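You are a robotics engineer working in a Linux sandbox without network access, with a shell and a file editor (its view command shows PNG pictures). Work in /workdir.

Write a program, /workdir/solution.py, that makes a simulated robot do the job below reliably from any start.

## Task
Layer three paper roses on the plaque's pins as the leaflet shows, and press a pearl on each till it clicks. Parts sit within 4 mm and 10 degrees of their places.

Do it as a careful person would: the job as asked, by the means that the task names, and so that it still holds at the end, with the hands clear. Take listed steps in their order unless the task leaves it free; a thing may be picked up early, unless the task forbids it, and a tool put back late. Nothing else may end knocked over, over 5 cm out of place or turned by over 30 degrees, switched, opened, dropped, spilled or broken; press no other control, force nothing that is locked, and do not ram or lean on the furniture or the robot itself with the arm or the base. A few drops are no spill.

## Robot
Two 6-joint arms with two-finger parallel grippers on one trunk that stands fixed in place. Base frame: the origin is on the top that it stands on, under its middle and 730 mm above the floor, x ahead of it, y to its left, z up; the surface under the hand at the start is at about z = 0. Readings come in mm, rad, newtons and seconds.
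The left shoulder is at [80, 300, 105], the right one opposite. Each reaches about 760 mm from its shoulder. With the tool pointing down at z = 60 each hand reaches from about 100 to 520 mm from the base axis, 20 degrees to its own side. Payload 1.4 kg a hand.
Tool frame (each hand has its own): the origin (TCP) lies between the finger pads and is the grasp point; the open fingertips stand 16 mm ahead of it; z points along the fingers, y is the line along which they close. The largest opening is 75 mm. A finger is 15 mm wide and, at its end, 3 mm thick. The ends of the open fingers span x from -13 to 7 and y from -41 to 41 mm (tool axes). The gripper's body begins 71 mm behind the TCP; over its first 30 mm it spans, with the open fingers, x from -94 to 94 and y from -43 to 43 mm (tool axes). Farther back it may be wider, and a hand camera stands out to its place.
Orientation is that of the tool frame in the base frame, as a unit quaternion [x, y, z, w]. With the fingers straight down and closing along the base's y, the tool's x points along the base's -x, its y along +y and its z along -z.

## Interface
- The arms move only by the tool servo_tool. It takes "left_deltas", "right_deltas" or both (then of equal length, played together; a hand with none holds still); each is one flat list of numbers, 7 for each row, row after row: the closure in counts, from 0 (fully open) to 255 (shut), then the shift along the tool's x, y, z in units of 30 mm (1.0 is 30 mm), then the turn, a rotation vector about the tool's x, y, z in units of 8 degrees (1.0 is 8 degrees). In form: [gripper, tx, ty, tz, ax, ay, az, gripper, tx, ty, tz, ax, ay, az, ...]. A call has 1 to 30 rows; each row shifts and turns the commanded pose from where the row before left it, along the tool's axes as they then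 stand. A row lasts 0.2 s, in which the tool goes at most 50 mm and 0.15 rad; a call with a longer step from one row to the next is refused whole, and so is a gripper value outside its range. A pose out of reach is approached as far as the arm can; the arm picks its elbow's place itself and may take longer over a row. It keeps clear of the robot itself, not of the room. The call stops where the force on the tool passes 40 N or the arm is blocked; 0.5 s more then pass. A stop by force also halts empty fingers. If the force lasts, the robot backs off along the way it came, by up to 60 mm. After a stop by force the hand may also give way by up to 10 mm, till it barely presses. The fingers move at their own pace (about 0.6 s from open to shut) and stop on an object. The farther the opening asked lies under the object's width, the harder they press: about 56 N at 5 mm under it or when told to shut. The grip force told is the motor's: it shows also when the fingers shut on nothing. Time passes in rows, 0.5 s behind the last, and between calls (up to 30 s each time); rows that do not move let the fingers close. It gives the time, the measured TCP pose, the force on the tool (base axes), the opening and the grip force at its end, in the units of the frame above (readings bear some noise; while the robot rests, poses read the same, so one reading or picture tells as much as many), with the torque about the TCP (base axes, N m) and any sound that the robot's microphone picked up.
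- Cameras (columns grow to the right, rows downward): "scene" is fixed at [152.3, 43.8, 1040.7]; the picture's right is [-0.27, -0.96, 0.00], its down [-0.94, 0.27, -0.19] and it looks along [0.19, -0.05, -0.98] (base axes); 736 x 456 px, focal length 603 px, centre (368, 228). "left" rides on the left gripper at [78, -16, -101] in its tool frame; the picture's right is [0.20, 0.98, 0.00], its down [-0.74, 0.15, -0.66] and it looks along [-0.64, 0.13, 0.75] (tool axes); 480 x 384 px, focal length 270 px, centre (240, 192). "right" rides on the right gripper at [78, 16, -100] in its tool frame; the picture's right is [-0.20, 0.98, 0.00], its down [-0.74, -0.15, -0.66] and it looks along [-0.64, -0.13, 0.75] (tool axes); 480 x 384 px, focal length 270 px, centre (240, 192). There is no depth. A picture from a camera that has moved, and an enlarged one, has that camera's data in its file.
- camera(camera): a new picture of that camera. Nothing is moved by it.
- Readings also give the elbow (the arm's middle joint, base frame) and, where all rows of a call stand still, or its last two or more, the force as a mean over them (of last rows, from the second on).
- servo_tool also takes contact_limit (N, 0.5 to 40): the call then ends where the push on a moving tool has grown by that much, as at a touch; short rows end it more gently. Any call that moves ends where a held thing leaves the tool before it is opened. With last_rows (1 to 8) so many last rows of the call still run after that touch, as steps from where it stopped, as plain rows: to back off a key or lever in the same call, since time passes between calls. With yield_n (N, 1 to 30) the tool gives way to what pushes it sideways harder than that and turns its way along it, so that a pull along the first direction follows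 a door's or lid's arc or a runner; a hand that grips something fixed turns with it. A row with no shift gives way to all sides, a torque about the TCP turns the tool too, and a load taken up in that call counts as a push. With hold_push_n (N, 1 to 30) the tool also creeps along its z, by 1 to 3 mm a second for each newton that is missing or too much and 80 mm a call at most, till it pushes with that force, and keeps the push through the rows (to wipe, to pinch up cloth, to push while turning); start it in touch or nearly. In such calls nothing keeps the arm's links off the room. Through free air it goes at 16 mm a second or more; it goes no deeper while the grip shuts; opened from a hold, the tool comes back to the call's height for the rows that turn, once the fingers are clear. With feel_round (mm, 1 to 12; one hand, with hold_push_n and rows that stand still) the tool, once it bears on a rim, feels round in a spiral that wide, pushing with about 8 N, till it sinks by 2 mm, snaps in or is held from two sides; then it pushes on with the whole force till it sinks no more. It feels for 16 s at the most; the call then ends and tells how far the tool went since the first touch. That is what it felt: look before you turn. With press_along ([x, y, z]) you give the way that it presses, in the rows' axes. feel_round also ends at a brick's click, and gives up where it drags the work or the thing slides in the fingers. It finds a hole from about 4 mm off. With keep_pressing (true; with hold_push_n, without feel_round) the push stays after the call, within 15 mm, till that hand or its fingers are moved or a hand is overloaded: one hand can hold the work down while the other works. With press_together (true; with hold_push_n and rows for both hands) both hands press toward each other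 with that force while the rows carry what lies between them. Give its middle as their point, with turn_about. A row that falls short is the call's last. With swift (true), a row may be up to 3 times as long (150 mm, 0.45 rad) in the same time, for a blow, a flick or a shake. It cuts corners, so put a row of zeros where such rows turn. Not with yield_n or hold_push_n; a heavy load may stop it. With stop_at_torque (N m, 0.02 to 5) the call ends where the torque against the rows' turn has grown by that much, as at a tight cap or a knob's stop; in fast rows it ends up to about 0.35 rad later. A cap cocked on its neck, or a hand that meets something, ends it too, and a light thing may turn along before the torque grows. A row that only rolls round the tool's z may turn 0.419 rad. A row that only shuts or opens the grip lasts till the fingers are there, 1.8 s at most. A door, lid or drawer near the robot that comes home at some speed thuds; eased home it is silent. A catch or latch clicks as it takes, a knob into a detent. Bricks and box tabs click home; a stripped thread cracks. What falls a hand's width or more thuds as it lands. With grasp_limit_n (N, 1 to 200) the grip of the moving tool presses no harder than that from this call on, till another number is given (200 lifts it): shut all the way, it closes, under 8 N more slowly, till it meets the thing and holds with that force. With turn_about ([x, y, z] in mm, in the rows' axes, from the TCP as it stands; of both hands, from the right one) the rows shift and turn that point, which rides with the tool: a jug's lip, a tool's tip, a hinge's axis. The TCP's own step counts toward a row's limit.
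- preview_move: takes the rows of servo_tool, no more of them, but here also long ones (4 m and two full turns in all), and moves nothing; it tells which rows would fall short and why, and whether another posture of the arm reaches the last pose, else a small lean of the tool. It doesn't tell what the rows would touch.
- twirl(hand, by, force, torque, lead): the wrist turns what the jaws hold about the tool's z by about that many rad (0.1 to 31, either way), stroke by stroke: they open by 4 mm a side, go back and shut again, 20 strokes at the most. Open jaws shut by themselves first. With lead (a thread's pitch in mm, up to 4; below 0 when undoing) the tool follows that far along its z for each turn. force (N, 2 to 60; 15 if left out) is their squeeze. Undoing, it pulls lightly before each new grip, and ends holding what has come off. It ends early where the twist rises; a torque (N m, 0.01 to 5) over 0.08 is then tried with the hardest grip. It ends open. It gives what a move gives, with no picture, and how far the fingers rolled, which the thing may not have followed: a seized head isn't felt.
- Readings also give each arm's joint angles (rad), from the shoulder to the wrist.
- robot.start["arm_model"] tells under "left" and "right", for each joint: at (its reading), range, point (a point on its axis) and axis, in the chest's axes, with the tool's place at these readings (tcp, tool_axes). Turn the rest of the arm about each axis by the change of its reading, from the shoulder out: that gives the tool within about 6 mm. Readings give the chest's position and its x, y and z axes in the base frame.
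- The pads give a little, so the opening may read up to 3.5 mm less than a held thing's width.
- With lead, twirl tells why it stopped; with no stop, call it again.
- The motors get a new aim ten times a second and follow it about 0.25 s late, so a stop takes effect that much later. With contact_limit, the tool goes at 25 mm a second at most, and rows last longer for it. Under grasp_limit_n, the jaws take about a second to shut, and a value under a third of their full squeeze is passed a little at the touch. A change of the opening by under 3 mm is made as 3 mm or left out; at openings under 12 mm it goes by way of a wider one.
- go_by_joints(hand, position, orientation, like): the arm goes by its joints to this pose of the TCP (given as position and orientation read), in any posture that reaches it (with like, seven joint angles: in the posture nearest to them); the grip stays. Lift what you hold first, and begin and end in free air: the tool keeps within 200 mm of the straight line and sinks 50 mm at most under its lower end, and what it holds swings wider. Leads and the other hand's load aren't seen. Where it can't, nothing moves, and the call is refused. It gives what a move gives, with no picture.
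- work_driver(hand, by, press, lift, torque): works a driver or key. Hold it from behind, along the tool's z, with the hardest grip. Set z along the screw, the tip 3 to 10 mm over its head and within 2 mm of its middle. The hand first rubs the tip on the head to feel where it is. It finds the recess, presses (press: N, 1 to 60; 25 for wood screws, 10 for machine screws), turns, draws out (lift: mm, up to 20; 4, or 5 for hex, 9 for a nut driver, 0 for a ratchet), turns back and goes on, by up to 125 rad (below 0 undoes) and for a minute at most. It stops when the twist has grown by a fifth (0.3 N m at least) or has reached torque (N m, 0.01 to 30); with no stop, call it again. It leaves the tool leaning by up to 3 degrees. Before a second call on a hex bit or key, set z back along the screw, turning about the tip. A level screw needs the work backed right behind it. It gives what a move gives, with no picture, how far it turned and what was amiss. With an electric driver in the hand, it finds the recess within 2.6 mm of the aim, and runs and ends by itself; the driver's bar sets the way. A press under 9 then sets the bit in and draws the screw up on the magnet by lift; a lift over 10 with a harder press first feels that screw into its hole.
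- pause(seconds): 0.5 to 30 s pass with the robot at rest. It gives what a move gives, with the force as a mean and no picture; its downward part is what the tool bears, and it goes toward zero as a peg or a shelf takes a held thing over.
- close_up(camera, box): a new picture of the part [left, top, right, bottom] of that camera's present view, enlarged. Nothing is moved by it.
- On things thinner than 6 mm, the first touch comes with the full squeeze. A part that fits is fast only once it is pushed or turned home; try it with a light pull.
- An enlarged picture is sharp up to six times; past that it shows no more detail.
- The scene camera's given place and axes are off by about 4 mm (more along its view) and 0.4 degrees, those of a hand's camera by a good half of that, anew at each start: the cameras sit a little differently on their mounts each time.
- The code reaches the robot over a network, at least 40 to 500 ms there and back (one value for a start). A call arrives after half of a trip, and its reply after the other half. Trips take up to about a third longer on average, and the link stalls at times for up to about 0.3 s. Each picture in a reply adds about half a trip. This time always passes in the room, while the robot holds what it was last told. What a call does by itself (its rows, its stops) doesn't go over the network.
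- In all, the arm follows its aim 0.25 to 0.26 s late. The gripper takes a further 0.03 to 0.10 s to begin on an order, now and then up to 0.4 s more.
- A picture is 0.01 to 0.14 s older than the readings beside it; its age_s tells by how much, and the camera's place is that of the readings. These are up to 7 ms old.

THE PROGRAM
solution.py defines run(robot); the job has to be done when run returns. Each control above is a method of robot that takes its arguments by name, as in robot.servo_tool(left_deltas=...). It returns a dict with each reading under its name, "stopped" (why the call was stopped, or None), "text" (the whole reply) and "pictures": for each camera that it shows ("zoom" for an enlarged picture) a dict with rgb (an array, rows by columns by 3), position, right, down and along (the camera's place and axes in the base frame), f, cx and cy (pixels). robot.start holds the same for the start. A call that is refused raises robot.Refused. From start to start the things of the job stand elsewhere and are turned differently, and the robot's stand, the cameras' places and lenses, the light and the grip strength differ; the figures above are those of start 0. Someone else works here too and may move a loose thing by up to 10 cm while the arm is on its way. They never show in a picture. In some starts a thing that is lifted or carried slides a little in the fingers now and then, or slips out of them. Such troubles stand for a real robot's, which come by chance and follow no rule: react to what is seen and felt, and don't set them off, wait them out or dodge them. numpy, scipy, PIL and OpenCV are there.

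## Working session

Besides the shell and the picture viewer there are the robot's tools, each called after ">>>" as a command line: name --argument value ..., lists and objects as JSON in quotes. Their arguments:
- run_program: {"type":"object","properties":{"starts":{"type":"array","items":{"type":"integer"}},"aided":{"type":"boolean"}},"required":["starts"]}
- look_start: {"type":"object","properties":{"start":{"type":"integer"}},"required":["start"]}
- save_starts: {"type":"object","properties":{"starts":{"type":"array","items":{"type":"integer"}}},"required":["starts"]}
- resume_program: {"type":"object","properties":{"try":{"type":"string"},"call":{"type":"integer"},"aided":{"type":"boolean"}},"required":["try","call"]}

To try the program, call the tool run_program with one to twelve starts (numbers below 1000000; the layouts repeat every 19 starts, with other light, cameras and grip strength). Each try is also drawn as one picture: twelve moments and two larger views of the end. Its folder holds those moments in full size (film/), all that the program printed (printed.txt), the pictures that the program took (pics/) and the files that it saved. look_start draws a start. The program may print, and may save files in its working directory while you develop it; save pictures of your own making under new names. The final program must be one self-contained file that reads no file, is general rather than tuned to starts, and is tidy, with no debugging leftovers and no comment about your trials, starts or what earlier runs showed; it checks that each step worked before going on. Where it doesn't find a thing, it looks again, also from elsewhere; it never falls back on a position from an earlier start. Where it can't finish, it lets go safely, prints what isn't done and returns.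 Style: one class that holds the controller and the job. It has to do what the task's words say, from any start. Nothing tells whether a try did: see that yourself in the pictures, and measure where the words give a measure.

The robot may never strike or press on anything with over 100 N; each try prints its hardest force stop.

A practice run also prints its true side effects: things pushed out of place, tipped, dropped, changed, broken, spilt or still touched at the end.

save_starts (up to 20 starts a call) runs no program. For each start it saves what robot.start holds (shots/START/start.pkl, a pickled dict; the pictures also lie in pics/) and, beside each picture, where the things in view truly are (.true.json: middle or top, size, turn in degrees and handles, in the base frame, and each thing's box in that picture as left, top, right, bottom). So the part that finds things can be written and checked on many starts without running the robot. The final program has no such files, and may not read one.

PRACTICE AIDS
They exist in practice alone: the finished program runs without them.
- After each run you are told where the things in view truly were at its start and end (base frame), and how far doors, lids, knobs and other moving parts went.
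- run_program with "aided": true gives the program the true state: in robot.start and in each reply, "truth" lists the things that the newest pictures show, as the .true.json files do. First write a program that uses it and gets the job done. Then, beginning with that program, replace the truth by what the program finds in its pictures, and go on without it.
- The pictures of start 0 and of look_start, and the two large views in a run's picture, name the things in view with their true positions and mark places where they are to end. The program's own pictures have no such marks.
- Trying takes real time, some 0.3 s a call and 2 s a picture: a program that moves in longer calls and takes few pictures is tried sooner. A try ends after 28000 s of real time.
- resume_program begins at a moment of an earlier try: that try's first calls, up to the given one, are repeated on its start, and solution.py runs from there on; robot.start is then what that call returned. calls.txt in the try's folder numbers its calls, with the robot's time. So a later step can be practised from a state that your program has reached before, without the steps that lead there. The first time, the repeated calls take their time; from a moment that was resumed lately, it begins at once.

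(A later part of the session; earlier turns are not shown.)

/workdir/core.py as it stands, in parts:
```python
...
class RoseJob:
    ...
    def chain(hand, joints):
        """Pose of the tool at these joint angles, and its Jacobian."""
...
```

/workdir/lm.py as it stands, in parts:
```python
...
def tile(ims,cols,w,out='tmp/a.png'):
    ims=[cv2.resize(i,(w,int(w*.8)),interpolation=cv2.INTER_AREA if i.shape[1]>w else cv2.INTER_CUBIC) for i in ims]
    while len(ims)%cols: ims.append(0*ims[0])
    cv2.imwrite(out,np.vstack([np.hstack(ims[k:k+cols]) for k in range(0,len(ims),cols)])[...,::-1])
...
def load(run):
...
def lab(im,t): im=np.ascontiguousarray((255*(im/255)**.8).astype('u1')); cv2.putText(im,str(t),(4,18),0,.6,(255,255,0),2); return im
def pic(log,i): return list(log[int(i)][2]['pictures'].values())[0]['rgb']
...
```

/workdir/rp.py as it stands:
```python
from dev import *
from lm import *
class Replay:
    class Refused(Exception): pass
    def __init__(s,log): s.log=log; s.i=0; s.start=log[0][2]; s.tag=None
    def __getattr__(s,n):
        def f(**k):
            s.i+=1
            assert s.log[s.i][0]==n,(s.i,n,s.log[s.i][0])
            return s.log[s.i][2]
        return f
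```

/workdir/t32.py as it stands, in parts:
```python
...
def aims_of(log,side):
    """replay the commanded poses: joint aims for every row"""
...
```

```bash
cd /workdir && grep -n -E "=====|TROUBLE|False|plaque (True|False)|unnamed" runs/017_start8/out.txt | cut -c1-200; echo; grep -n -E "TROUBLE|False|plaque (True|False)|unnamed" runs/017_start3/out.txt | cut -c1-200
```

```text
16:[ 76   130] ===== leaf 0
24:[ 99   171]   inspect False leaf green [346.  371.9  10.1] tilt 180 az 179 n2 q[1.   0.99 0.03 0.  ]
25:[ 99   171]   pick False opening 71.2
27:[103   178]   inspect False leaf green [342.6 370.5  16. ] tilt 0 az 0 n3 q[0.99 0.93 0.17 0.  ]
28:[103   178]   pick False opening 71.2
37:[129   216] ===== leaf 1
49:[183   290] ===== leaf 2
58:[212   332] ===== large 0
74:[265   422] ===== large 1
83:[304   472] ===== large 2
92:[340   522] ===== medium 0
101:[364   558] ===== medium 1
116:[415   647] ===== medium 2
134:[481   747] ===== small 0
137:[487   763]   inspect False small pink [ 531.  -102.5   21.2] tilt 89 az 94 n1 q[1. 0. 0. 0.]
138:[487   763]   pick False opening 39.2
150:[520   831] TROUBLE RuntimeError('it has slid in the fingers') ['thread', 'check_hold', 'check_hold']
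159:[541   865] TROUBLE RuntimeError('it has slid in the fingers') ['thread', 'check_hold', 'check_hold']
171:[581   923] ===== small 1
177:[594   943] TROUBLE RuntimeError('it has slid in the fingers') ['thread', 'check_hold', 'check_hold']
189:[632   999] ===== small 2
198:[660  1039] ===== pearl 0
200:[664  1045]   inspect False pearl white [269.9   4.9  24.2] tilt 61 az 168 n1 q[0.99 0.89 0.   0.56]
201:[664  1045]   pick False opening 26.4
204:[675  1067]   pick False opening 28.0
207:[683  1081]   pick False opening 28.0
210:[691  1097]   pick False opening 28.0
213:[700  1112]   pick False opening 28.0
216:[710  1130]   pick False opening 28.0
218:[714  1133]   inspect False pearl white [270.    5.3  25.9] tilt 90 az 164 n3 q[1.   0.71 0.   0.54]
219:[714  1133]   pick False opening 28.0
221:[718  1137]   inspect False pearl white [269.6   5.4  23.5] tilt 58 az 168 n3 q[1.   0.93 0.   0.52]
222:[718  1137]   pick False opening 28.0
225:[728  1156]   pick False opening 28.0
227:[732  1161]   inspect False pearl white [270.    5.9  26.6] tilt 90 az 144 n3 q[0.99 0.59 0.   0.44]
228:[732  1161]   pick False opening 28.0
236:[752  1203]    unnamed ['pearl'] white [404. 190.  16.]
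246:[787  1252] ===== pearl 1
248:[792  1267]   inspect False pearl white [443.9  37.4  15.9] tilt 90 az -88 n1 q[0.91 0.35 0.   0.81]
249:[792  1267]   pick False opening 27.2
251:[798  1283]   inspect False pearl white [538.3 255.5  15.9] tilt 90 az 152 n2 q[1.   0.64 0.01 0.44]
252:[798  1283]   pick False opening 28.0
270:[873  1400] ===== pearl 2
273:[903  1461]   inspect False pearl white [443.7  37.4  15.9] tilt 90 az -85 n1 q[0.91 0.32 0.   0.82]
274:[903  1461]   pick False opening 27.2
277:[913  1490]   inspect False pearl white [443.9  37.5  15.9] tilt 90 az -86 n1 q[0.89 0.33 0.   0.82]
278:[913  1490]   pick False opening 27.2
281:[924  1520]   inspect False pearl white [443.8  37.4  15.9] tilt 90 az -86 n1 q[0.96 0.31 0.   0.81]
282:[924  1520]   pick False opening 27.2
285:[935  1550]   inspect False pearl white [443.9  37.2  15.9] tilt 90 az -87 n1 q[0.96 0.28 0.   0.82]
286:[935  1550]   pick False opening 27.2
289:[946  1579]    unnamed ['pearl'] white [443.  42.  16.]
290:[946  1579]   inspect False pearl white [443.8  37.4  15.9] tilt 90 az -87 n1 q[0.91 0.39 0.   0.82]
291:[946  1579]   pick False opening 27.2
294:[956  1608]   inspect False pearl white [443.9  37.5  15.9] tilt 90 az -87 n1 q[0.98 0.3  0.   0.81]
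295:[956  1608]   pick False opening 27.2
298:[966  1636]   inspect False pearl white [443.7  37.2  15.9] tilt 90 az -86 n1 q[0.92 0.4  0.   0.84]
299:[966  1636]   pick False opening 27.2
302:[976  1664]    unnamed ['pearl'] white [443.  42.  16.]
303:[976  1664]   inspect False pearl white [443.8  37.2  15.9] tilt 90 az -87 n1 q[0.92 0.38 0.   0.83]
304:[976  1664]   pick False opening 27.2
321:    s.robot.p('=====',kind,index); s.robot.tag=(kind,index); return super().add(kind,index)

16:[ 77   127]    unnamed ['pearl'] white [ 551. -142.    7.]
19:[ 82   139]   inspect False leaf green [379.2 419.9  10.6] tilt 178 az -109 n2 q[0.99 0.97 0.07 0.  ]
20:[ 82   139]   pick False opening 72.0
22:[ 86   146]   inspect False leaf green [376.  417.6  16. ] tilt 0 az 0 n3 q[1.   0.91 0.23 0.  ]
23:[ 86   146]   pick False opening 72.0
52:[195   295]   inspect False leaf green [ 271.3 -139.3   16. ] tilt 0 az 0 n2 q[1.   0.88 0.03 0.  ]
53:[195   295]   pick False opening 72.5
122:[421   627]    plaque True [ 0.02 -1.13 -0.  ] ([67, 35], 135)
156:[545   804]   inspect False pearl white [339.7 265.6  16. ] tilt 90 az 68 n2 q[1.   0.76 0.04 0.45]
157:[545   804]   pick False opening 26.3
177:[613   902]   inspect False pearl white [420.5 109.2  15.9] tilt 90 az -29 n2 q[0.97 0.8  0.05 0.43]
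178:[613   902]   pick False opening 28.0
209:[718  1078]    unnamed ['pearl'] white [269. -69.  16.]
```

```bash
cd /workdir && sed -n '134,270p' runs/017_start8/out.txt | cut -c1-190; tail -12 runs/017_start5/out.txt
```

```text
[481   747] ===== small 0
[481   747] plan small pink [ 537.4 -107.    16. ] tilt 0 az 0 n1 q[0.99 0.94 0.01 0.  ] | right head 10 (bear 21 r 500) lean 16 end 16 crowd 0.0 0.6s
[486   763]    found small pink [493.5 -34.   16. ] tilt 0 az 0 n1 q[1.   0.93 0.   0.  ]
[487   763]   inspect False small pink [ 531.  -102.5   21.2] tilt 89 az 94 n1 q[1. 0. 0. 0.]
[487   763]   pick False opening 39.2
[487   763] plan small pink [493.5 -34.   16. ] tilt 0 az 0 n1 q[1.   0.93 0.   0.  ] | right head 30 (bear 31 r 492) lean 16 end 16 crowd 0.0 1.2s
[491   772]   inspect True small pink [493.5 -34.   16. ] tilt 0 az 0 n2 q[0.99 0.93 0.   0.  ]
[496   783]   pick True opening 24.0
[496   783]   put_down
[506   800]    found small pink [264.2 -54.6  16. ] tilt 0 az 0 n1 q[0.99 0.94 0.   0.  ]
[506   800]   put at [265.01 -53.77  16.79]
[506   800] plan small pink [264.2 -54.6  16. ] tilt 0 az 0 n1 q[0.99 0.94 0.   0.  ] | left head -60 (bear -62 r 413) lean 0 end None crowd 0.0 0.2s
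[511   815]   inspect True small pink [264.4 -55.4  16. ] tilt 0 az 0 n2 q[0.99 0.95 0.   0.  ]
[515   825]   pick True opening 24.4
[517   825]   hold [ 2.1  -0.79 20.09] tilt [-0.42  0.64] clarity 2.82
[520   831]   check (array([ 0.03, -2.65]), np.float64(2.3695156498263907)) base-pin [-2.68  0.29  6.11] axis [1.95 0.27] open 24.4
[520   831] TROUBLE RuntimeError('it has slid in the fingers') ['thread', 'check_hold', 'check_hold']
[521   834]   put_down
[529   845]    found small pink [362.8 295.9  16. ] tilt 0 az 0 n1 q[0.99 0.95 0.   0.  ]
[529   845]   put at [363.96 296.28  15.51]
[529   845] plan small pink [362.8 295.9  16. ] tilt 0 az 0 n1 q[0.99 0.95 0.   0.  ] | left head -0 (bear -3 r 291) lean 0 end None crowd 0.0 0.2s
[533   852]   inspect True small pink [362.8 295.9  16. ] tilt 0 az 0 n2 q[0.98 0.95 0.   0.  ]
[536   860]   pick True opening 24.0
[538   860]   hold [-0.61 -0.79 21.14] tilt [0.59 0.44] clarity 2.79
[541   865]   check (array([-0.01, -2.62]), np.float64(2.4417841046581086)) base-pin [-0.89 -0.59  3.74] axis [0.01 0.19] open 24.0
[541   865] TROUBLE RuntimeError('it has slid in the fingers') ['thread', 'check_hold', 'check_hold']
[542   867]   put_down
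[551   880]    found small pink [364.9 293.9  16. ] tilt 0 az 0 n1 q[0.99 0.96 0.   0.  ]
[551   880]   put at [364.54 295.1   15.72]
[551   880] plan small pink [364.9 293.9  16. ] tilt 0 az 0 n1 q[0.99 0.96 0.   0.  ] | left head 40 (bear -3 r 293) lean 0 end None crowd 0.0 0.2s
[555   889]   inspect True small pink [364.3 294.1  16. ] tilt 0 az 0 n2 q[0.99 0.94 0.   0.  ]
[557   896]   pick True opening 24.4
[559   896]   hold [-1.45 -0.42 20.32] tilt [0.17 0.25] clarity 2.56
[562   902]   check (array([ 0.04, -0.1 ]), np.float64(2.4093423913151844)) base-pin [-0.92  0.93  5.96] axis [-0.1   0.37] open 24.4
[571   912]   lined 7 calls [ 0.11 -0.25  3.27] plaque [339.75 110.29  -0.01]
[577   919]   check (array([0.09, 0.  ]), np.float64(2.540935231965075)) base-pin [ 1.86 -0.59 -6.93] axis [ 0.97 -0.06] open 24.4
[581   923]   seated True 
[581   923] ===== small 1
[581   923] plan small yellow [430.5 177.8  16. ] tilt 0 az 0 n1 q[1.   0.95 0.   0.  ] | left head -20 (bear -20 r 382) lean 0 end None crowd 0.0 0.2s
[585   929]   inspect True small yellow [430.1 177.6  16. ] tilt 0 az 0 n2 q[1.   0.94 0.   0.  ]
[589   939]   pick True opening 24.0
[591   939]   hold [ 1.62 -0.8  21.41] tilt [-0.38  0.47] clarity 2.98
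[594   943]   check (array([-0.05, -2.68]), np.float64(2.6907902606559757)) base-pin [-0.24  0.01  3.45] axis [ 1.11 -0.28] open 24.0
[594   943] TROUBLE RuntimeError('it has slid in the fingers') ['thread', 'check_hold', 'check_hold']
[595   946]   put_down
[607   964]    found small yellow [363.6 293.3  16. ] tilt 0 az 0 n1 q[0.99 0.94 0.   0.  ]
[607   964]   put at [363.88 295.15  17.51]
[607   964] plan small yellow [363.6 293.3  16. ] tilt 0 az 0 n1 q[0.99 0.94 0.   0.  ] | left head -0 (bear -3 r 292) lean 0 end None crowd 0.0 0.2s
[611   971]   inspect True small yellow [363.6 293.2  16. ] tilt 0 az 0 n2 q[0.99 0.94 0.   0.  ]
[615   981]   pick True opening 24.4
[617   981]   hold [-0.42 -0.57 19.94] tilt [-0.09  0.17] clarity 2.79
[620   986]   check (array([ 0.03, -0.17]), np.float64(2.4096817069931715)) base-pin [-0.73 -0.28  4.24] axis [ 0.41 -0.25] open 24.4
[623   989]   lined 3 calls [-0.17  0.43  3.39] plaque [339.91 110.18   0.05]
[628   994]   check (array([-0. , -0.1]), np.float64(3.608579607942667)) base-pin [ 0.87 -0.37 -9.26] axis [ 1.46 -1.33] open 24.4
[632   999]   seated True 
[632   999] ===== small 2
[632   999] plan small teal [480.1 116.8  16. ] tilt 0 az 0 n1 q[0.99 0.93 0.   0.  ] | left head -30 (bear -25 r 451) lean 4 end None crowd 0.0 0.3s
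[636  1005]   inspect True small teal [480.5 115.4  16. ] tilt 0 az 0 n2 q[0.98 0.94 0.   0.  ]
[642  1019]   pick True opening 24.4
[644  1019]   hold [ 1.71 -0.82 19.45] tilt [-4.04  0.53] clarity 2.38
[647  1024]   check (array([ 0.01, -0.07]), np.float64(2.3524855124663535)) base-pin [ 0.8  -1.69  5.07] axis [0.22 0.03] open 24.4
[650  1028]   lined 1 calls [-0.04 -0.04  1.53] plaque [339.84 110.2    0.03]
[656  1035]   check (array([-0.03,  0.  ]), np.float64(2.8111751081905645)) base-pin [ 0.92  0.17 -9.1 ] axis [ 1.38 -1.71] open 24.4
[660  1039]   seated True 
[660  1039] ===== pearl 0
[660  1039] plan pearl white [280.3   0.8  29.4] tilt 90 az 165 n1 q[0.99 0.55 0.   0.54] | left head -20 (bear -56 r 373) lean 36 end -36 crowd 0.3 0.3s
[664  1045]   inspect False pearl white [269.9   4.9  24.2] tilt 61 az 168 n1 q[0.99 0.89 0.   0.56]
[664  1045]   pick False opening 26.4
[664  1045] plan pearl white [269.9   4.9  24.2] tilt 61 az 168 n1 q[0.99 0.89 0.   0.56] | left head -10 (bear -57 r 364) lean 28 end -32 crowd 0.5 0.2s
[668  1051]   inspect True pearl white [269.9   4.6  24.6] tilt 59 az 166 n2 q[1.   0.83 0.   0.48]
[675  1067]   pick False opening 28.0
[675  1067] plan pearl white [269.9   4.6  24.6] tilt 59 az 166 n2 q[1.   0.83 0.   0.48] | left head -10 (bear -57 r 364) lean 24 end -32 crowd 0.1 0.3s
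[679  1070]   inspect True pearl white [270.1   3.3  24.9] tilt 59 az 163 n3 q[1.   0.79 0.   0.5 ]
[683  1081]   pick False opening 28.0
[683  1081] plan pearl white [270.1   3.3  24.9] tilt 59 az 163 n3 q[1.   0.79 0.   0.5 ] | left head -20 (bear -57 r 366) lean 36 end -22 crowd 0.8 0.2s
[687  1086]   inspect True pearl white [269.2   4.4  24.5] tilt 51 az 161 n3 q[1.   0.78 0.   0.5 ]
[691  1097]   pick False opening 28.0
[691  1097] plan pearl white [269.2   4.4  24.5] tilt 51 az 161 n3 q[1.   0.78 0.   0.5 ] | left head -20 (bear -57 r 364) lean 32 end -15 crowd 1.7 0.3s
[695  1100]   inspect True pearl white [269.3   4.6  24.6] tilt 45 az 161 n3 q[1.   0.79 0.   0.48]
[700  1112]   pick False opening 28.0
[700  1112] plan pearl white [269.3   4.6  24.6] tilt 45 az 161 n3 q[1.   0.79 0.   0.48] | left head -20 (bear -57 r 364) lean 32 end -15 crowd 0.8 0.2s
[704  1116]   inspect True pearl white [268.9   5.2  23.6] tilt 56 az 153 n3 q[0.98 0.83 0.   0.56]
[710  1130]   pick False opening 28.0
[710  1130] plan pearl white [268.9   5.2  23.6] tilt 56 az 153 n3 q[0.98 0.83 0.   0.56] | left head -20 (bear -57 r 363) lean 36 end -15 crowd 3.8 0.2s
[714  1133]   inspect False pearl white [270.    5.3  25.9] tilt 90 az 164 n3 q[1.   0.71 0.   0.54]
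[714  1133]   pick False opening 28.0
[714  1133] plan pearl white [270.    5.3  25.9] tilt 90 az 164 n3 q[1.   0.71 0.   0.54] | left head -20 (bear -57 r 364) lean 36 end -36 crowd 0.7 0.3s
[718  1137]   inspect False pearl white [269.6   5.4  23.5] tilt 58 az 168 n3 q[1.   0.93 0.   0.52]
[718  1137]   pick False opening 28.0
[718  1137] plan pearl white [269.6   5.4  23.5] tilt 58 az 168 n3 q[1.   0.93 0.   0.52] | left head -10 (bear -57 r 363) lean 32 end -22 crowd 0.0 0.2s
[722  1142]   inspect True pearl white [269.4   4.4  24.3] tilt 66 az 159 n3 q[1.  0.8 0.  0.5]
[728  1156]   pick False opening 28.0
[728  1156] plan pearl white [269.4   4.4  24.3] tilt 66 az 159 n3 q[1.  0.8 0.  0.5] | left head -30 (bear -57 r 364) lean 24 end -36 crowd 0.8 0.3s
[732  1161]   inspect False pearl white [270.    5.9  26.6] tilt 90 az 144 n3 q[0.99 0.59 0.   0.44]
[732  1161]   pick False opening 28.0
[732  1161] plan pearl white [470.6 233.7  15.9] tilt 90 az 139 n1 q[0.98 0.95 0.   0.92] | left head -50 (bear -11 r 406) lean 32 end -36 crowd 0.0 0.3s
[736  1169]   inspect True pearl white [471.  233.8  15.9] tilt 90 az 138 n2 q[0.99 0.7  0.04 0.47]
[739  1178]   pick True opening 12.4
[739  1178]   put_down
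[748  1194]    found pearl white [316.5 293.6  16. ] tilt 0 az 0 n1 q[0.99 0.74 0.   0.88]
[748  1194]   put at [315.18 294.62  17.82]
[748  1194] plan pearl white [316.5 293.6  16. ] tilt 0 az 0 n1 q[0.99 0.74 0.   0.88] | left head 30 (bear -4 r 245) lean 4 end None crowd 0.0 0.2s
[752  1203]    unnamed ['pearl'] white [404. 190.  16.]
[753  1203]   inspect True pearl white [316.5 293.6  16. ] tilt 0 az 0 n2 q[0.99 0.77 0.   0.86]
[756  1212]   pick True opening 12.8
[758  1212]   hold [ 2.6  -1.41 25.78] tilt [-4.16  0.12] clarity 3.75
[761  1218]   check (array([0.1 , 0.01]), np.float64(3.2212959423076004)) base-pin [ 1.1  -1.22  7.26] axis [ 0.12 -0.2 ] open 12.8
[765  1222]   lined 3 calls [-0.19 -0.14  4.05] plaque [339.84 110.32   0.01]
[771  1229]   check (array([0.21, 0.04]), np.float64(2.513933996445668)) base-pin [ 0.33 -0.18 -6.29] axis [ 2.26 -1.38] open 12.8
[780  1242]   lined 5 calls [ 0.1   0.07 13.61] plaque [339.83 110.25  -0.01]
[786  1251]    !! servo_tool None ['heard: snap']
[787  1252]   bore 38 [-0.08  0.44 -1.33] clicks 1
[787  1252] ===== pearl 1
[787  1252] plan pearl white [440.6  37.1  15.9] tilt 90 az -87 n1 q[0.99 0.97 0.   0.91] | right head 90 (bear 41 r 491) lean 36 end -36 crowd 0.0 0.2s
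[792  1267]   inspect False pearl white [443.9  37.4  15.9] tilt 90 az -88 n1 q[0.91 0.35 0.   0.81]
[792  1267]   pick False opening 27.2
[792  1267] plan pearl white [538.4 255.7  15.9] tilt 90 az 149 n1 q[0.99 0.95 0.   0.88] | left head -30 (bear -7 r 469) lean 36 end -36 crowd 0.0 0.3s
[798  1283]   inspect False pearl white [538.3 255.5  15.9] tilt 90 az 152 n2 q[1.   0.64 0.01 0.44]
[798  1283]   pick False opening 28.0
[802  1290]    found pearl white [536.9 252.9  15.9] tilt 90 az 151 n1 q[0.98 0.91 0.   0.9 ]
[802  1290] plan pearl white [536.9 252.9  15.9] tilt 90 az 151 n1 q[0.98 0.91 0.   0.9 ] | left head -30 (bear -7 r 468) lean 36 end -36 crowd 0.0 0.2s
[806  1299]   inspect True pearl white [537.  252.9  15.9] tilt 90 az 150 n2 q[0.99 0.85 0.   0.89]
[812  1312]   pick True opening 12.8
[812  1312]   put_down
[820  1326]    found pearl white [313.7 294.1  16. ] tilt 0 az 0 n1 q[1.   0.74 0.   0.88]
[820  1326]   put at [313.24 293.82  17.32]
[820  1326] plan pearl white [313.7 294.1  16. ] tilt 0 az 0 n1 q[1.   0.74 0.   0.88] | left head -0 (bear -4 r 242) lean 0 end None crowd 0.0 0.2s
[824  1335]   inspect True pearl white [313.5 294.2  16. ] tilt 0 az 0 n2 q[0.98 0.83 0.   0.87]
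[826  1342]   pick True opening 12.8
[828  1342]   hold [ 1.01 -0.82 23.43] tilt [0.09 0.1 ] clarity 3.62
[831  1348]   check (array([-0.07, -0.04]), np.float64(3.16753379805021)) base-pin [-0.34 -0.56  6.14] axis [-0.06  0.08] open 12.8
[844  1362]   lined 11 calls [ 0.08 -0.09  3.1 ] plaque [339.8  110.17   0.07]
[852  1372]   check (array([-0.07, -0.03]), np.float64(2.6854074328163042)) base-pin [-0.09  0.25 -6.6 ] axis [ 1.01 -1.19] open 12.8
[865  1389]   lined 9 calls [ 0.09 -0.36 15.27] plaque [339.77 110.2    0.07]
[872  1399]    !! servo_tool None ['heard: snap']
[873  1400]   bore 38 [ 0.42  0.07 -1.11] clicks 2
[873  1400] ===== pearl 2
  File "/workdir/core.py", line 430, in look
    self.locate(hand, view)
    ~~~~~~~~~~~^^^^^^^^^^^^
  File "/workdir/core.py", line 580, in locate
    useful = sample(view.free, ends.mean(1)) > 0.99
             ~~~~~~^^^^^^^^^^^^^^^^^^^^^^^^^
  File "/workdir/core.py", line 169, in sample
    values = cv2.remap(image, padded.reshape(-1, 1024, 2), None, cv2.INTER_LINEAR)
cv2.error: OpenCV(4.12.0) /io/opencv/modules/imgproc/src/imgwarp.cpp:1703: error: (-215:Assertion failed) !_map1.empty() in function 'remap'


[396   522] done [3, 3, 2] cpu 26.84
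```

```bash
cd /workdir && python - <<'EOF'
from lm import *
L8=load('017_start8');L0=load('017_start0');L5=load('017_start5')
for L,r in((L8,range(655,670)),(L8,range(788,800)),(L0,range(355,395)),(L5,range(343,362))):
    print([(i,L[i][0][:3]) for i in r if L[i][0] in('camera','close_up')])
print([i for i in range(len(L8)) if L8[i][0]=='close_up' and L8[i][1]['view']['why']=='observe'])
EOF
grep -n "found pearl" runs/017_start8/out.txt | head
```

```text
[(655, 'cam'), (656, 'clo'), (659, 'cam'), (660, 'clo'), (663, 'cam'), (664, 'clo'), (667, 'cam'), (668, 'clo')]
[(791, 'cam'), (792, 'clo'), (797, 'cam'), (798, 'clo')]
[(356, 'cam'), (357, 'clo'), (360, 'cam'), (361, 'clo'), (367, 'cam'), (372, 'cam'), (373, 'clo'), (376, 'cam'), (377, 'clo'), (385, 'cam'), (391, 'cam'), (392, 'clo')]
[(343, 'clo'), (347, 'cam'), (348, 'clo'), (351, 'cam'), (353, 'cam'), (355, 'cam'), (357, 'cam'), (359, 'cam'), (361, 'cam')]
[31, 32, 37, 38, 41, 46, 51, 54, 55, 60, 61, 64, 70, 71, 76, 95, 227, 232, 381, 431, 486, 506, 529, 551, 607, 748, 752, 802, 820, 897, 908, 918, 929, 940, 946, 951, 961, 970, 976, 981, 1000]
4:[ 38    67]    found pearl white [470.6 233.7  15.9] tilt 90 az 139 n1 q[0.98 0.95 0.   0.92]
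5:[ 41    72]    found pearl white [538.4 255.7  15.9] tilt 90 az 149 n1 q[0.99 0.95 0.   0.88]
11:[ 61   102]    found pearl white [440.6  37.1  15.9] tilt 90 az -87 n1 q[0.99 0.97 0.   0.91]
66:[232   378]    found pearl white [280.3   0.8  29.4] tilt 90 az 165 n1 q[0.99 0.55 0.   0.54]
233:[748  1194]    found pearl white [316.5 293.6  16. ] tilt 0 az 0 n1 q[0.99 0.74 0.   0.88]
253:[802  1290]    found pearl white [536.9 252.9  15.9] tilt 90 az 151 n1 q[0.98 0.91 0.   0.9 ]
258:[820  1326]    found pearl white [313.7 294.1  16. ] tilt 0 az 0 n1 q[1.   0.74 0.   0.88]
271:[897  1445]    found pearl white [443.6  37.3  15.9] tilt 90 az -87 n1 q[0.99 0.92 0.   0.91]
275:[908  1475]    found pearl white [443.6  37.4  15.9] tilt 90 az -86 n1 q[0.99 0.94 0.   0.9 ]
279:[918  1504]    found pearl white [443.7  37.4  15.9] tilt 90 az -86 n1 q[0.98 0.95 0.   0.91]
```

```bash
cd /workdir && python - <<'EOF'
from lm import *
L8=load('017_start8');L0=load('017_start0');L5=load('017_start5')
ims=[lab(pic(L8,i),f'8:{i}') for i in (232,664,792,798)]+[lab(pic(L0,i),f'0:{i}') for i in (52,361,373,377,392,69,138,96)]+[lab(pic(L5,i),f'5:{i}') for i in (347,351,353,355)]
tile(ims,4,320)
EOF
```

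```text
(no output)
```

View /workdir/tmp/a.png

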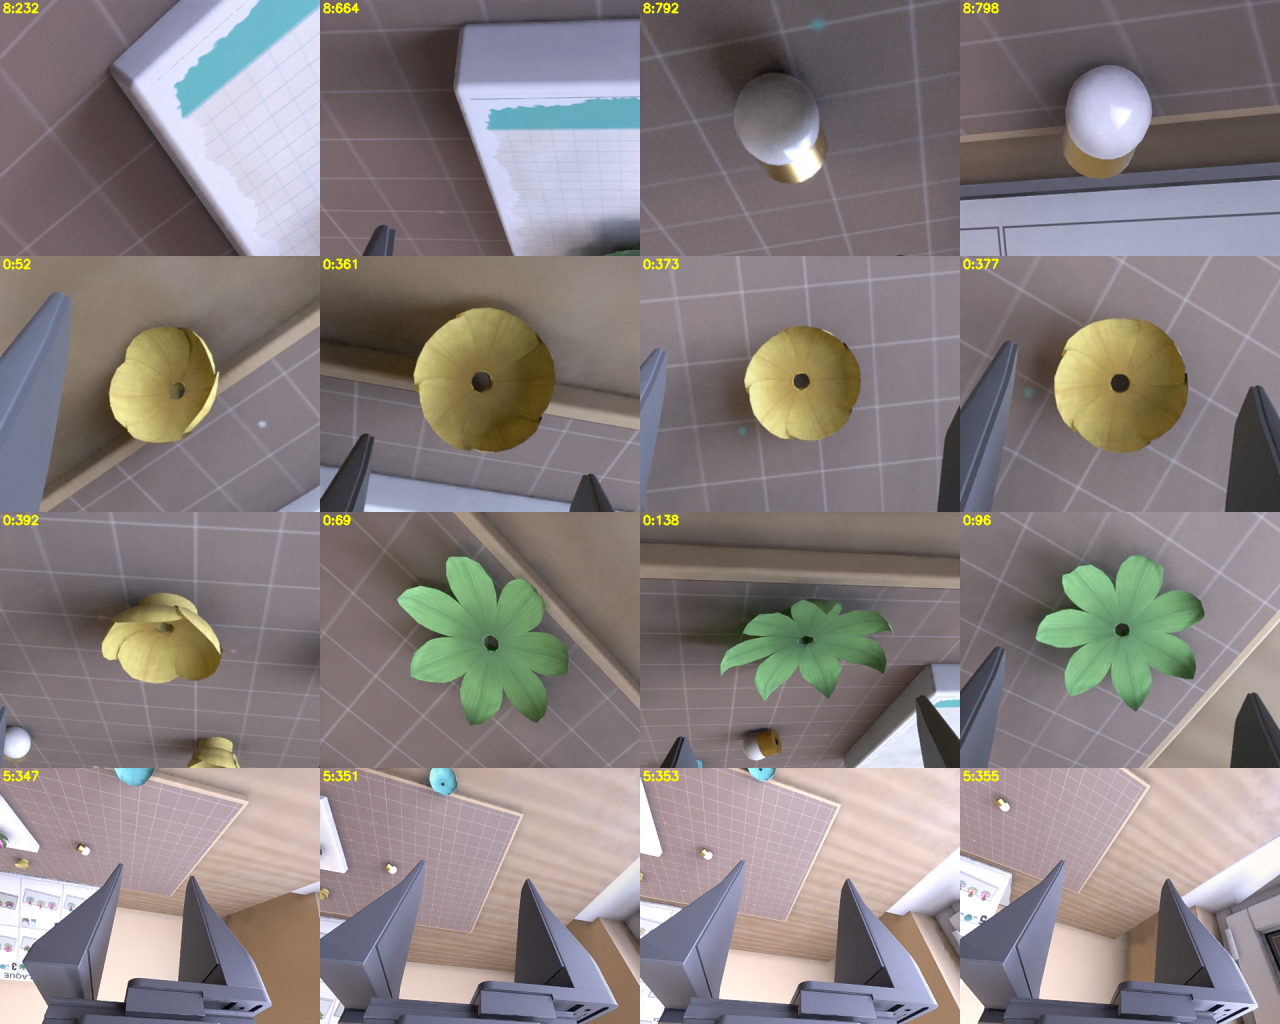

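```bash
cd /workdir && python - <<'EOF'
from lm import *
np.set_printoptions(precision=2,suppress=True,linewidth=200)
L=load('017_start5')
for i in list(range(343,362))+[380,395]:
    n,k,r=L[i]
    if n=='servo_tool':
        side='left' if 'left_deltas' in k else 'right'
        print(i,side,len(k[side+'_deltas'])//7,r[side+'_position'],r[side+'_joint angles'],r[side+'_contact_force'],[l for l in r['text'].split('\n') if not l.startswith(('clock','left','right','chest'))])
print(L[0][2]['arm_model']['left']['range'])
EOF
cat t32.py | head -30
```

```text
344 right 24 [206.7, -359.8, 186.4] [-0.342, -0.424, 0.0, 1.892, 1.454, 1.609, -0.017] [-1.0, -1.9, 1.3] []
345 left 15 [209.1, 290.2, 127.2] [0.068, -0.862, 0.0, 2.361, 1.086, 1.592, 0.075] [1.5, 3.4, 3.5] []
346 left 1 [211.6, 290.1, 127.9] [0.07, -0.86, 0.0, 2.361, 1.075, 1.595, 0.077] [0.4, 3.5, 3.0] []
349 left 13 [224.3, 305.8, 185.2] [-0.037, -0.314, 0.0, 1.831, 1.506, 1.58, 0.037] [-2.9, 0.8, -4.9] []
350 left 1 [222.2, 305.3, 186.4] [-0.037, -0.314, 0.0, 1.827, 1.518, 1.576, 0.03] [-3.3, 0.2, -4.6] []
352 left 12 [224.1, 313.5, 196.8] [-0.086, -0.34, 0.0, 1.798, 1.518, 1.574, 0.028] [0.0, -2.3, -4.3] []
354 left 17 [219.5, 345.5, 219.8] [-0.337, -0.405, 0.0, 1.742, 1.52, 1.511, -0.005] [1.1, -2.2, -3.1] []
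356 left 14 [352.2, 293.8, 271.1] [0.052, 0.028, 0.0, 1.194, 1.511, 1.639, 0.049] [-6.0, -1.5, -7.6] []
358 left 14 [348.9, 266.9, 287.8] [0.182, 0.01, 0.0, 1.152, 1.52, 1.705, 0.056] [1.5, 0.5, -2.7] []
360 left 18 [348.5, 268.6, 295.8] [0.187, 0.0, 0.0, 1.133, 1.522, 1.723, 0.061] [0.3, 2.6, -5.0] []
380 right 12 [340.3, -248.0, 126.7] [0.201, 0.257, 0.0, 1.538, 1.391, 1.592, -0.03] [-3.1, -0.9, -2.6] []
395 left 21 [229.7, 341.3, 538.4] [0.475, -0.223, 0.0, 0.41, 1.553, 2.363, 0.124] [0.4, 2.5, 5.2] []
[[-2.58309, 3.01942], [-1.53589, 2.05949], [0.0, 0.0], [0.03491, 3.05433], [-1.53589, 1.53589], [0.03491, 3.10669], [-2.05949, 2.05949]]
from rp import *
def aims_of(log,side):
    """replay the commanded poses: joint aims for every row"""
    class R: start=log[0][2]
    J=RoseJob(R); H=J.hands[side]; pose=J.chain(H,H.aim)[0]; q=H.aim.copy(); out={}
    for i,(n,k,r) in enumerate(log):
        if n=='servo_tool' and side+'_deltas' in k:
            A=[]
            for row in np.reshape(k[side+'_deltas'],(-1,7)):
                pose=pose@frame(turn(row[4:]*rad(8)),row[1:4]*30)
                for _ in range(4):
                    p,Jm=J.chain(H,q); q=q+np.linalg.solve(Jm,difference(pose,p))
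                A.append(q.copy())
            out[i]=(np.array(A),J.joints_of(H,r))
    return J,H,out
if __name__=='__main__':
    np.set_printoptions(precision=1,suppress=True,linewidth=220)
    log=load(sys.argv[1]); J,H,out=aims_of(log,sys.argv[2]); last=None
    for i,(A,q) in out.items():
        if int(sys.argv[3])<=i<=int(sys.argv[4]) and last is not None:
            print(i,len(A),'lead',(A[max(-2,-len(A))]-last)*1e3,'went',(q-last)*1e3,'slack',(A[-1]-q)*1e3,'dz',(J.chain(H,q)[0]-J.chain(H,last)[0])[:3,3])
        last=q
    print(q, J.chain(H,out[int(sys.argv[3])+1][1] if int(sys.argv[3])+1 in out else q)[1][:3])
```

```bash
cd /workdir && python - <<'EOF'
from t32 import *
np.set_printoptions(precision=3,suppress=True,linewidth=220)
log=load('017_start5'); J,H,out=aims_of(log,'left')
for i,(A,q) in out.items():
    if 295<=i<=356: print(i,len(A),'aim',A[-1],'off',(A[-1]-q), J.chain(H,A[-1])[0][:3,3].round())
print(out[345][0]); print(log[345][2]['text'])
for run in ('017_start0','017_start3','017_start8'):
    log=load(run)
    for side in SIDES:
        J,H,out=aims_of(log,side); d=np.array([A[-1]-q for A,q in out.values()]); print(run,side,np.percentile(abs(d),[50,95,99,100],axis=0).round(3).tolist())
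EOF
```

```text
295 4 aim [ 0.689  0.562  1.335  1.228  1.541 -0.   ] off [ 0.001 -0.004  0.002  0.     0.    -0.   ] [344.  60.  66.]
296 4 aim [ 0.688  0.575  1.336  1.225  1.538 -0.   ] off [-0.001 -0.004  0.003 -0.    -0.002 -0.   ] [344.  60.  61.]
299 2 aim [ 0.688  0.575  1.336  1.225  1.538 -0.   ] off [-0.001 -0.004  0.003  0.002 -0.002 -0.   ] [344.  60.  61.]
300 7 aim [ 0.688  0.573  1.217  1.347  1.539 -0.   ] off [ 0.    -0.004 -0.003  0.005  0.    -0.   ] [344.  59.  92.]
303 23 aim [-0.363 -0.423  1.889  1.369  1.538 -0.005] off [-0.004  0.013 -0.005  0.002  0.003  0.014] [230. 359. 189.]
345 15 aim [ 0.32  -1.076  2.697  0.845  1.634  0.126] off [ 0.252 -0.214  0.336 -0.24   0.041  0.051] [205. 257.  63.]
346 1 aim [ 0.32  -1.076  2.697  0.845  1.634  0.126] off [ 0.25  -0.216  0.336 -0.229  0.039  0.049] [205. 257.  63.]
349 13 aim [ 0.262 -0.194  2.03   1.41   1.545  0.002] off [ 0.298  0.119  0.199 -0.096 -0.035 -0.035] [206. 256. 123.]
350 1 aim [ 0.262 -0.194  2.03   1.41   1.545  0.002] off [ 0.298  0.12   0.203 -0.108 -0.031 -0.028] [206. 256. 123.]
352 12 aim [ 0.399 -0.194  2.031  1.408  1.544 -0.001] off [ 0.485  0.146  0.232 -0.11  -0.031 -0.029] [199. 237. 123.]
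354 17 aim [-0.636 -0.218  1.94   1.484  1.545  0.   ] off [-0.299  0.186  0.198 -0.035  0.034  0.005] [187. 388. 148.]
356 14 aim [-0.336  0.229  1.468  1.402  1.547 -0.002] off [-0.388  0.201  0.274 -0.109 -0.092 -0.051] [341. 394. 149.]
[[-0.323 -0.484  1.952  1.328  1.554  0.009]
 [-0.278 -0.533  2.009  1.292  1.562  0.02 ]
 [-0.204 -0.609  2.095  1.237  1.573  0.037]
 [-0.099 -0.707  2.202  1.169  1.589  0.059]
 [ 0.024 -0.811  2.314  1.098  1.606  0.083]
 [ 0.142 -0.905  2.411  1.034  1.621  0.105]
 [ 0.233 -0.972  2.483  0.985  1.633  0.122]
 [ 0.292 -1.016  2.529  0.954  1.641  0.132]
 [ 0.329 -1.044  2.558  0.936  1.646  0.139]
 [ 0.329 -1.058  2.598  0.91   1.646  0.139]
 [ 0.329 -1.084  2.676  0.858  1.646  0.139]
 [ 0.329 -1.096  2.715  0.831  1.646  0.139]
 [ 0.329 -1.096  2.715  0.831  1.646  0.139]
 [ 0.329 -1.096  2.715  0.831  1.646  0.139]
 [ 0.32  -1.076  2.697  0.845  1.634  0.126]]
clock: 460.0
left_position: [209.1, 290.2, 127.2]
left_orientation: [-0.007, 0.961, -0.01, 0.275]
left_contact_force: [1.5, 3.4, 3.5]
left_moment: [-0.03, 0.15, -0.12]
left_opening: 44.7
left_grip_force: 0.1
left_joint angles: [0.068, -0.862, 0.0, 2.361, 1.086, 1.592, 0.075]
left_elbow: [-120.1, 312.0, 277.0]
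left hand out of reach, approached as far as the arm can: row 6 (row 6: the arm would meet the robot's body; short by 11.0 mm and 0.052 rad)
right_position: [206.8, -359.5, 186.3]
right_orientation: [0.163, 0.98, -0.038, 0.104]
right_contact_force: [-0.2, -2.0, 1.2]
right_moment: [-0.08, 0.04, 0.06]
right_opening: 43.9
right_grip_force: 0.1
right_joint angles: [-0.34, -0.424, 0.0, 1.892, 1.454, 1.609, -0.016]
right_elbow: [-23.2, -269.8, 346.2]
left joints allow a turn about the tool's z of: [0.0, -1.92]
chest position: [-0.1, 0.0, 105.0]
chest axes: [[1.0, 0.0, 0.0], [0.0, 1.0, 0.0], [0.0, 0.0, 1.0]]
017_start0 left [[0.002, 0.004, 0.006, 0.003, 0.002, 0.001], [0.005, 0.024, 0.02, 0.013, 0.008, 0.006], [0.007, 0.049, 0.025, 0.023, 0.014, 0.015], [0.013, 0.061, 0.031, 0.029, 0.02, 0.03]]
017_start0 right [[0.001, 0.007, 0.002, 0.003, 0.002, 0.001], [0.005, 0.017, 0.015, 0.01, 0.006, 0.006], [0.007, 0.041, 0.023, 0.013, 0.009, 0.013], [0.01, 0.054, 0.028, 0.022, 0.015, 0.017]]
017_start3 left [[0.001, 0.007, 0.003, 0.003, 0.001, 0.002], [0.004, 0.027, 0.021, 0.013, 0.007, 0.009], [0.008, 0.05, 0.036, 0.05, 0.01, 0.016], [0.015, 0.059, 0.076, 0.074, 0.013, 0.023]]
017_start3 right [[0.002, 0.006, 0.009, 0.005, 0.002, 0.002], [0.005, 0.013, 0.023, 0.014, 0.005, 0.006], [0.008, 0.014, 0.027, 0.019, 0.01, 0.013], [0.014, 0.019, 0.029, 0.022, 0.012, 0.018]]
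017_start8 left [[0.002, 0.004, 0.009, 0.006, 0.001, 0.002], [0.006, 0.019, 0.023, 0.017, 0.005, 0.005], [0.01, 0.044, 0.037, 0.026, 0.011, 0.009], [0.014, 0.064, 0.058, 0.039, 0.015, 0.019]]
017_start8 right [[0.003, 0.005, 0.004, 0.005, 0.002, 0.004], [0.012, 0.02, 0.026, 0.018, 0.01, 0.011], [0.017, 0.027, 0.035, 0.021, 0.016, 0.018], [0.022, 0.033, 0.039, 0.026, 0.018, 0.02]]
```

```bash
cd /workdir && python t32.py 017_start0 right 171 194; python t32.py 017_start0 left 640 684 | cut -c1-200
```

```text
171 21 lead [-631.8   67.1    8.9  -37.4   28.5   91.8] went [-623.7   98.6    7.   -26.4   19.2   80.9] slack [  0.1 -10.  -13.8   1.8  -2.3  -0.6] dz [ 159.3 -236.7  -45.6]
172 1 lead [  0.1 -10.  -13.8   1.8  -2.3  -0.6] went [  0.3   0.5 -12.6   1.   -0.1   0.1] slack [ -0.2 -10.5  -1.3   0.8  -2.2  -0.6] dz [2.4 0.8 2.9]
175 8 lead [  13.4  -42.3  159.  -149.9   19.1   12.3] went [   3.4   -5.9  143.6 -125.3    6.8    3. ] slack [  1.8 -13.6   0.8 -12.3   1.   -2.2] dz [ -2.7  -0.1 -33.5]
176 4 lead [ -0.1 -36.6  -0.8 -26.6 -20.6  -1.1] went [-1.4 -0.5  0.1 -3.5 -4.2  0. ] slack [  1.2 -11.7  -1.   -9.3  -4.8  -1.2] dz [0.8 0.3 0.2]
177 4 lead [ -0.1 -39.9  -0.8 -24.8 -23.   -1.1] went [-2.9 -0.1 -0.2 -0.2 -6.3 -0.2] slack [  2.7 -11.9  -0.6 -10.1  -4.6  -1. ] dz [ 0.2 -0.3  0.1]
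178 4 lead [ -0.1 -43.3  -0.8 -26.7 -24.6  -1.1] went [ 1.9 -0.4 -0.8 -3.7 -8.3  0.1] slack [ -2.  -11.6  -0.   -6.2  -3.8  -1.2] dz [0.5 2.5 0.4]
179 4 lead [ -0.1 -46.2  -0.8 -21.2  13.6  -1.1] went [  1.  -15.5  -0.7  -9.3   2.6   0.1] slack [-1.2  4.1 -0.1  3.3 -1.8 -1.2] dz [3.4 1.  7.2]
180 8 lead [-1.2  4.1 -0.1  3.3 -1.8 -1.2] went [-2.   0.3 -0.1 -0.3 -0.7 -0.1] slack [ 0.8  3.8 -0.   3.5 -1.2 -1.1] dz [ 0.3 -0.8 -0.1]
183 22 lead [ 545.8 -341.8  334.7   -9.3   13.8  -98.8] went [ 539.  -305.1  323.     3.5    5.   -84. ] slack [ -1.6 -11.7  -3.3   1.4  -4.   -3.5] dz [-174.4  163.1   45.7]
186 4 lead [ -1.8 -41.4   0.4  -3.2 -22.2  -3.3] went [-1.7 -7.7 -0.5 -0.  -9.1  0. ] slack [-0.1 -7.6  0.8 -3.2 -0.6 -3.4] dz [-0.4  0.8  3.1]
188 4 lead [-1.7 -5.1 -0.8 -2.5 12.7 -3.4] went [-1.9  0.6  0.2 -0.2  2.  -1. ] slack [ 0.2 -5.7 -1.  -2.4 -1.5 -2.4] dz [ 0.8 -0.8 -0.3]
190 4 lead [ -1.4  29.7   1.2 -19.1  11.1  -2. ] went [-0.2  0.3  0.4 -6.8  2.1 -0. ] slack [-1.2  2.9  0.8  1.4 -3.4 -2. ] dz [ 1.4  0.8 -0.2]
191 4 lead [-0.3 33.2 -1.1 16.8 -2.1 -1.4] went [ 0.6 11.2 -0.2  6.7 -0.3  0.1] slack [-0.9 -5.4 -1.  -3.1 -1.8 -1.5] dz [-1.5 -1.1 -4.3]
192 4 lead [ -0.3  32.7  -1.1 -17.   11.9  -1.4] went [-0.3 15.1  1.2 -7.2  3.1 -0. ] slack [-0.  -9.6 -2.3  3.3 -3.4 -1.4] dz [ 1.2  0.3 -6.1]
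[-0.3 -0.4  1.9  1.4  1.6  0.1] [[-125.4  -41.3 -209.  -235.8   43.9   -4.1]
 [ 452.5  -11.2  -56.5  -63.7 -160.5   43.8]
 [   0.  -449.5 -250.7    0.    -3.     0.2]]
640 16 lead [ 284.3  344.9 -620.8  283.3   14.9   81.4] went [ 274.9  322.3 -628.2  296.5   -1.6   65.2] slack [  2.9   3.6 -10.5   2.2   3.4   0.6] dz [  59.6 -113.6   52.6]
643 4 lead [  2.3  30.8  -5.2 -20.1  19.    1.2] went [ -0.4   1.8   0.7 -11.9   3.2  -0.1] slack [ 2.7  9.2 -5.9  6.9  2.3  1.2] dz [ 2.6 -0.8 -1.3]
644 4 lead [ 2.7 31.5 -5.5 21.3 16.4  1.6] went [ 2.2 10.4 -0.1 10.4  1.4  1.2] slack [ 0.5 -0.2 -5.4 -3.2  1.2  0.4] dz [-2.6  0.9 -2.7]
646 4 lead [  1.3  -1.3  -6.3 -15.    0.6   0.1] went [-0.8  0.4 -0.7 -4.  -1.6 -0.1] slack [ 2.1 -1.7 -5.6  2.6  2.2  0.2] dz [ 1.  -0.6 -0.2]
648 4 lead [ 2.6 -0.9 -6.1 15.1  1.3  0.8] went [-0.7  0.4 -0.4  1.8  0.4 -1.1] slack [ 3.4 -1.3 -5.6 -0.   0.9  1.9] dz [-0.1  0.5  0. ]
650 4 lead [ 2.5 -1.2 -5.9 14.9 16.1  1.6] went [ 2.5  0.  -0.1  5.9  1.7  1.1] slack [-0.  -1.2 -5.8 -4.3  0.6  0.5] dz [-1.5  0.2  0.3]
652 4 lead [  2.   -1.7  -4.9 -18.    0.7   1.2] went [-0.2 -1.2  0.7 -2.   0.1 -0. ] slack [ 2.1 -0.6 -5.6 -3.3  0.6  1.2] dz [ 0.3 -0.1  0.1]
654 4 lead [  1.7  24.   -6.1 -17.7   0.1   1. ] went [ -2.2  -0.1   0.6 -10.3  -1.9  -1. ] slack [ 3.9  2.7 -6.7  5.7  2.   2.1] dz [ 2.2 -0.8 -0.6]
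656 4 lead [ 2.6 -0.3 -6.8 18.6  1.5  1.9] went [-2.   0.3  1.5  0.3  0.5 -0.1] slack [ 4.5 -0.6 -8.3  6.   1.   2. ] dz [-0.   0.9 -0.4]
658 4 lead [ 3.2 -1.2 -5.7 18.   1.1  2.2] went [ 0.5  0.4 -0.4  1.3 -0.3  0.1] slack [ 2.7 -1.6 -5.3  3.7  1.4  2.1] dz [-0.3 -0.1  0. ]
660 4 lead [ 3.4 -1.6 -5.  17.8  1.4  2.2] went [ 0.4 -0.7  0.4 -1.  -0.2  0. ] slack [ 3.  -0.9 -5.4  5.4  1.6  2.2] dz [ 0.  -0.2  0.1]
661 4 lead [ 2.7 35.6 -5.5 19.2  0.7  1.6] went [-1.  14.4 -0.8  2.9  1.5  0.1] slack [ 3.7 -3.6 -4.7  0.7 -0.8  1.4] dz [-0.4  0.9 -4.2]
662 4 lead [  2.7  31.6  -5.5 -14.5 -15.8   1.6] went [ 1.1 16.2 -1.  -2.1 -1.6  0.9] slack [ 1.6 -6.1 -4.6  1.2 -0.4  0.7] dz [-0.1 -0.7 -5. ]
665 2 lead [ 1.6 -6.1 -4.6  1.2 -0.4  0.7] went [ 0.7 -0.  -0.   0.   1.6  0.1] slack [ 0.8 -6.1 -4.5  1.2 -2.   0.6] dz [ 0.  0. -0.]
666 7 lead [   2.7  -31.2 -136.5  138.3    0.5    1.6] went [   1.2   -3.2 -115.9  123.1   -0.1   -1. ] slack [ 1.5 -7.2 -3.4  1.6  0.7  2.6] dz [-0.1 -0.4 30.6]
667 4 lead [ 1.5 -7.2 -3.4  1.6  0.7  2.6] went [-0.1 -0.6  0.4 -0.7  0.1 -0. ] slack [ 1.6 -6.6 -3.9  2.3  0.6  2.6] dz [0.1 0.  0. ]
668 6 lead [  -4.8  -50.4   99.9 -105.5  -17.6    1.6] went [ -1.8 -28.4  93.7 -93.   -3.6  -0.1] slack [  3.5  -0.4 -10.7   1.1  -0.1   1.7] dz [ -0.6   0.4 -14.7]
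670 4 lead [  2.7  29.2  -6.2 -20.3 -15.2   1.9] went [-2.   5.3 -0.8 -8.  -5.  -0. ] slack [ 4.7  2.5 -5.4  1.4  3.9  1.9] dz [ 1.6 -1.2 -1.9]
672 4 lead [ 2.  26.1 -6.1  1.3 17.3  0.6] went [-0.7  4.8 -1.   0.4  0.4 -0.1] slack [ 2.8 -0.6 -5.1  1.   3.3  0.7] dz [ 0.2  0.2 -1.3]
674 4 lead [ 2.6 -1.8 -6.2 16.7 19.5  1.2] went [ 0.8  0.  -0.1 10.5  3.6  0.1] slack [ 1.9 -1.9 -6.2 -7.5  0.5  1.1] dz [-1.9  1.6  0.5]
676 4 lead [  2.3  -2.6  -5.1 -21.1   1.3   1.5] went [  0.1  -1.2   0.4 -11.2  -0.    0. ] slack [ 2.2 -1.3 -5.5  2.7  1.4  1.5] dz [ 2.2 -1.4 -0.3]
678 4 lead [ 1.7 -0.8 -7.5 15.6  0.8  1.4] went [-0.1 -0.3  0.1  0.4  0.  -0. ] slack [ 1.8 -0.4 -7.7  3.   0.8  1.4] dz [-0.1  0.1  0.1]
680 4 lead [ 1.6 -0.7 -7.1 17.8  0.8  1.4] went [ 0.1 -0.1  0.1  0.2 -0.1  0. ] slack [ 1.5 -0.6 -7.2  3.1  0.8  1.4] dz [-0.1 -0.  -0. ]
682 4 lead [ 1.6 -0.6 -7.6 20.2  0.8  1.2] went [ 0.8 -0.   0.   0.  -0.4  0.1] slack [ 0.8 -0.5 -7.7  3.5  1.2  1.1] dz [-0.2 -0.3 -0. ]
684 4 lead [  2.   -0.5  -7.7  22.4 -14.1   1.5] went [ 2.2  0.1  0.1  5.   0.4 -0.1] slack [-0.2 -0.6 -7.8 -1.6 -0.7  1.6] dz [-1.4  0.1  0.2]
[-0.4 -0.4  1.9  1.4  1.6  0. ] [[  54.8   77.8 -147.6 -228.2  -58.2   16.3]
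 [-152.7   29.4  -55.8  -86.2  155.8  -40.8]
 [   0.  -142.2 -250.1  -13.    -2.6    0.7]]
```

```bash
cd /workdir && python - <<'EOF'
from dev import *
from lm import *
ims=[]
for run in ('017_start0','017_start8'):
    L=load(run)
    for i in range(len(L)):
        if L[i][0]=='close_up' and L[i][1]['view']['why']=='is_seated':
            ims.append(lab(pic(L,i),f"{run[-1]}:{i}"))
tile(ims,6,215)
EOF
```

```text
(no output)
```

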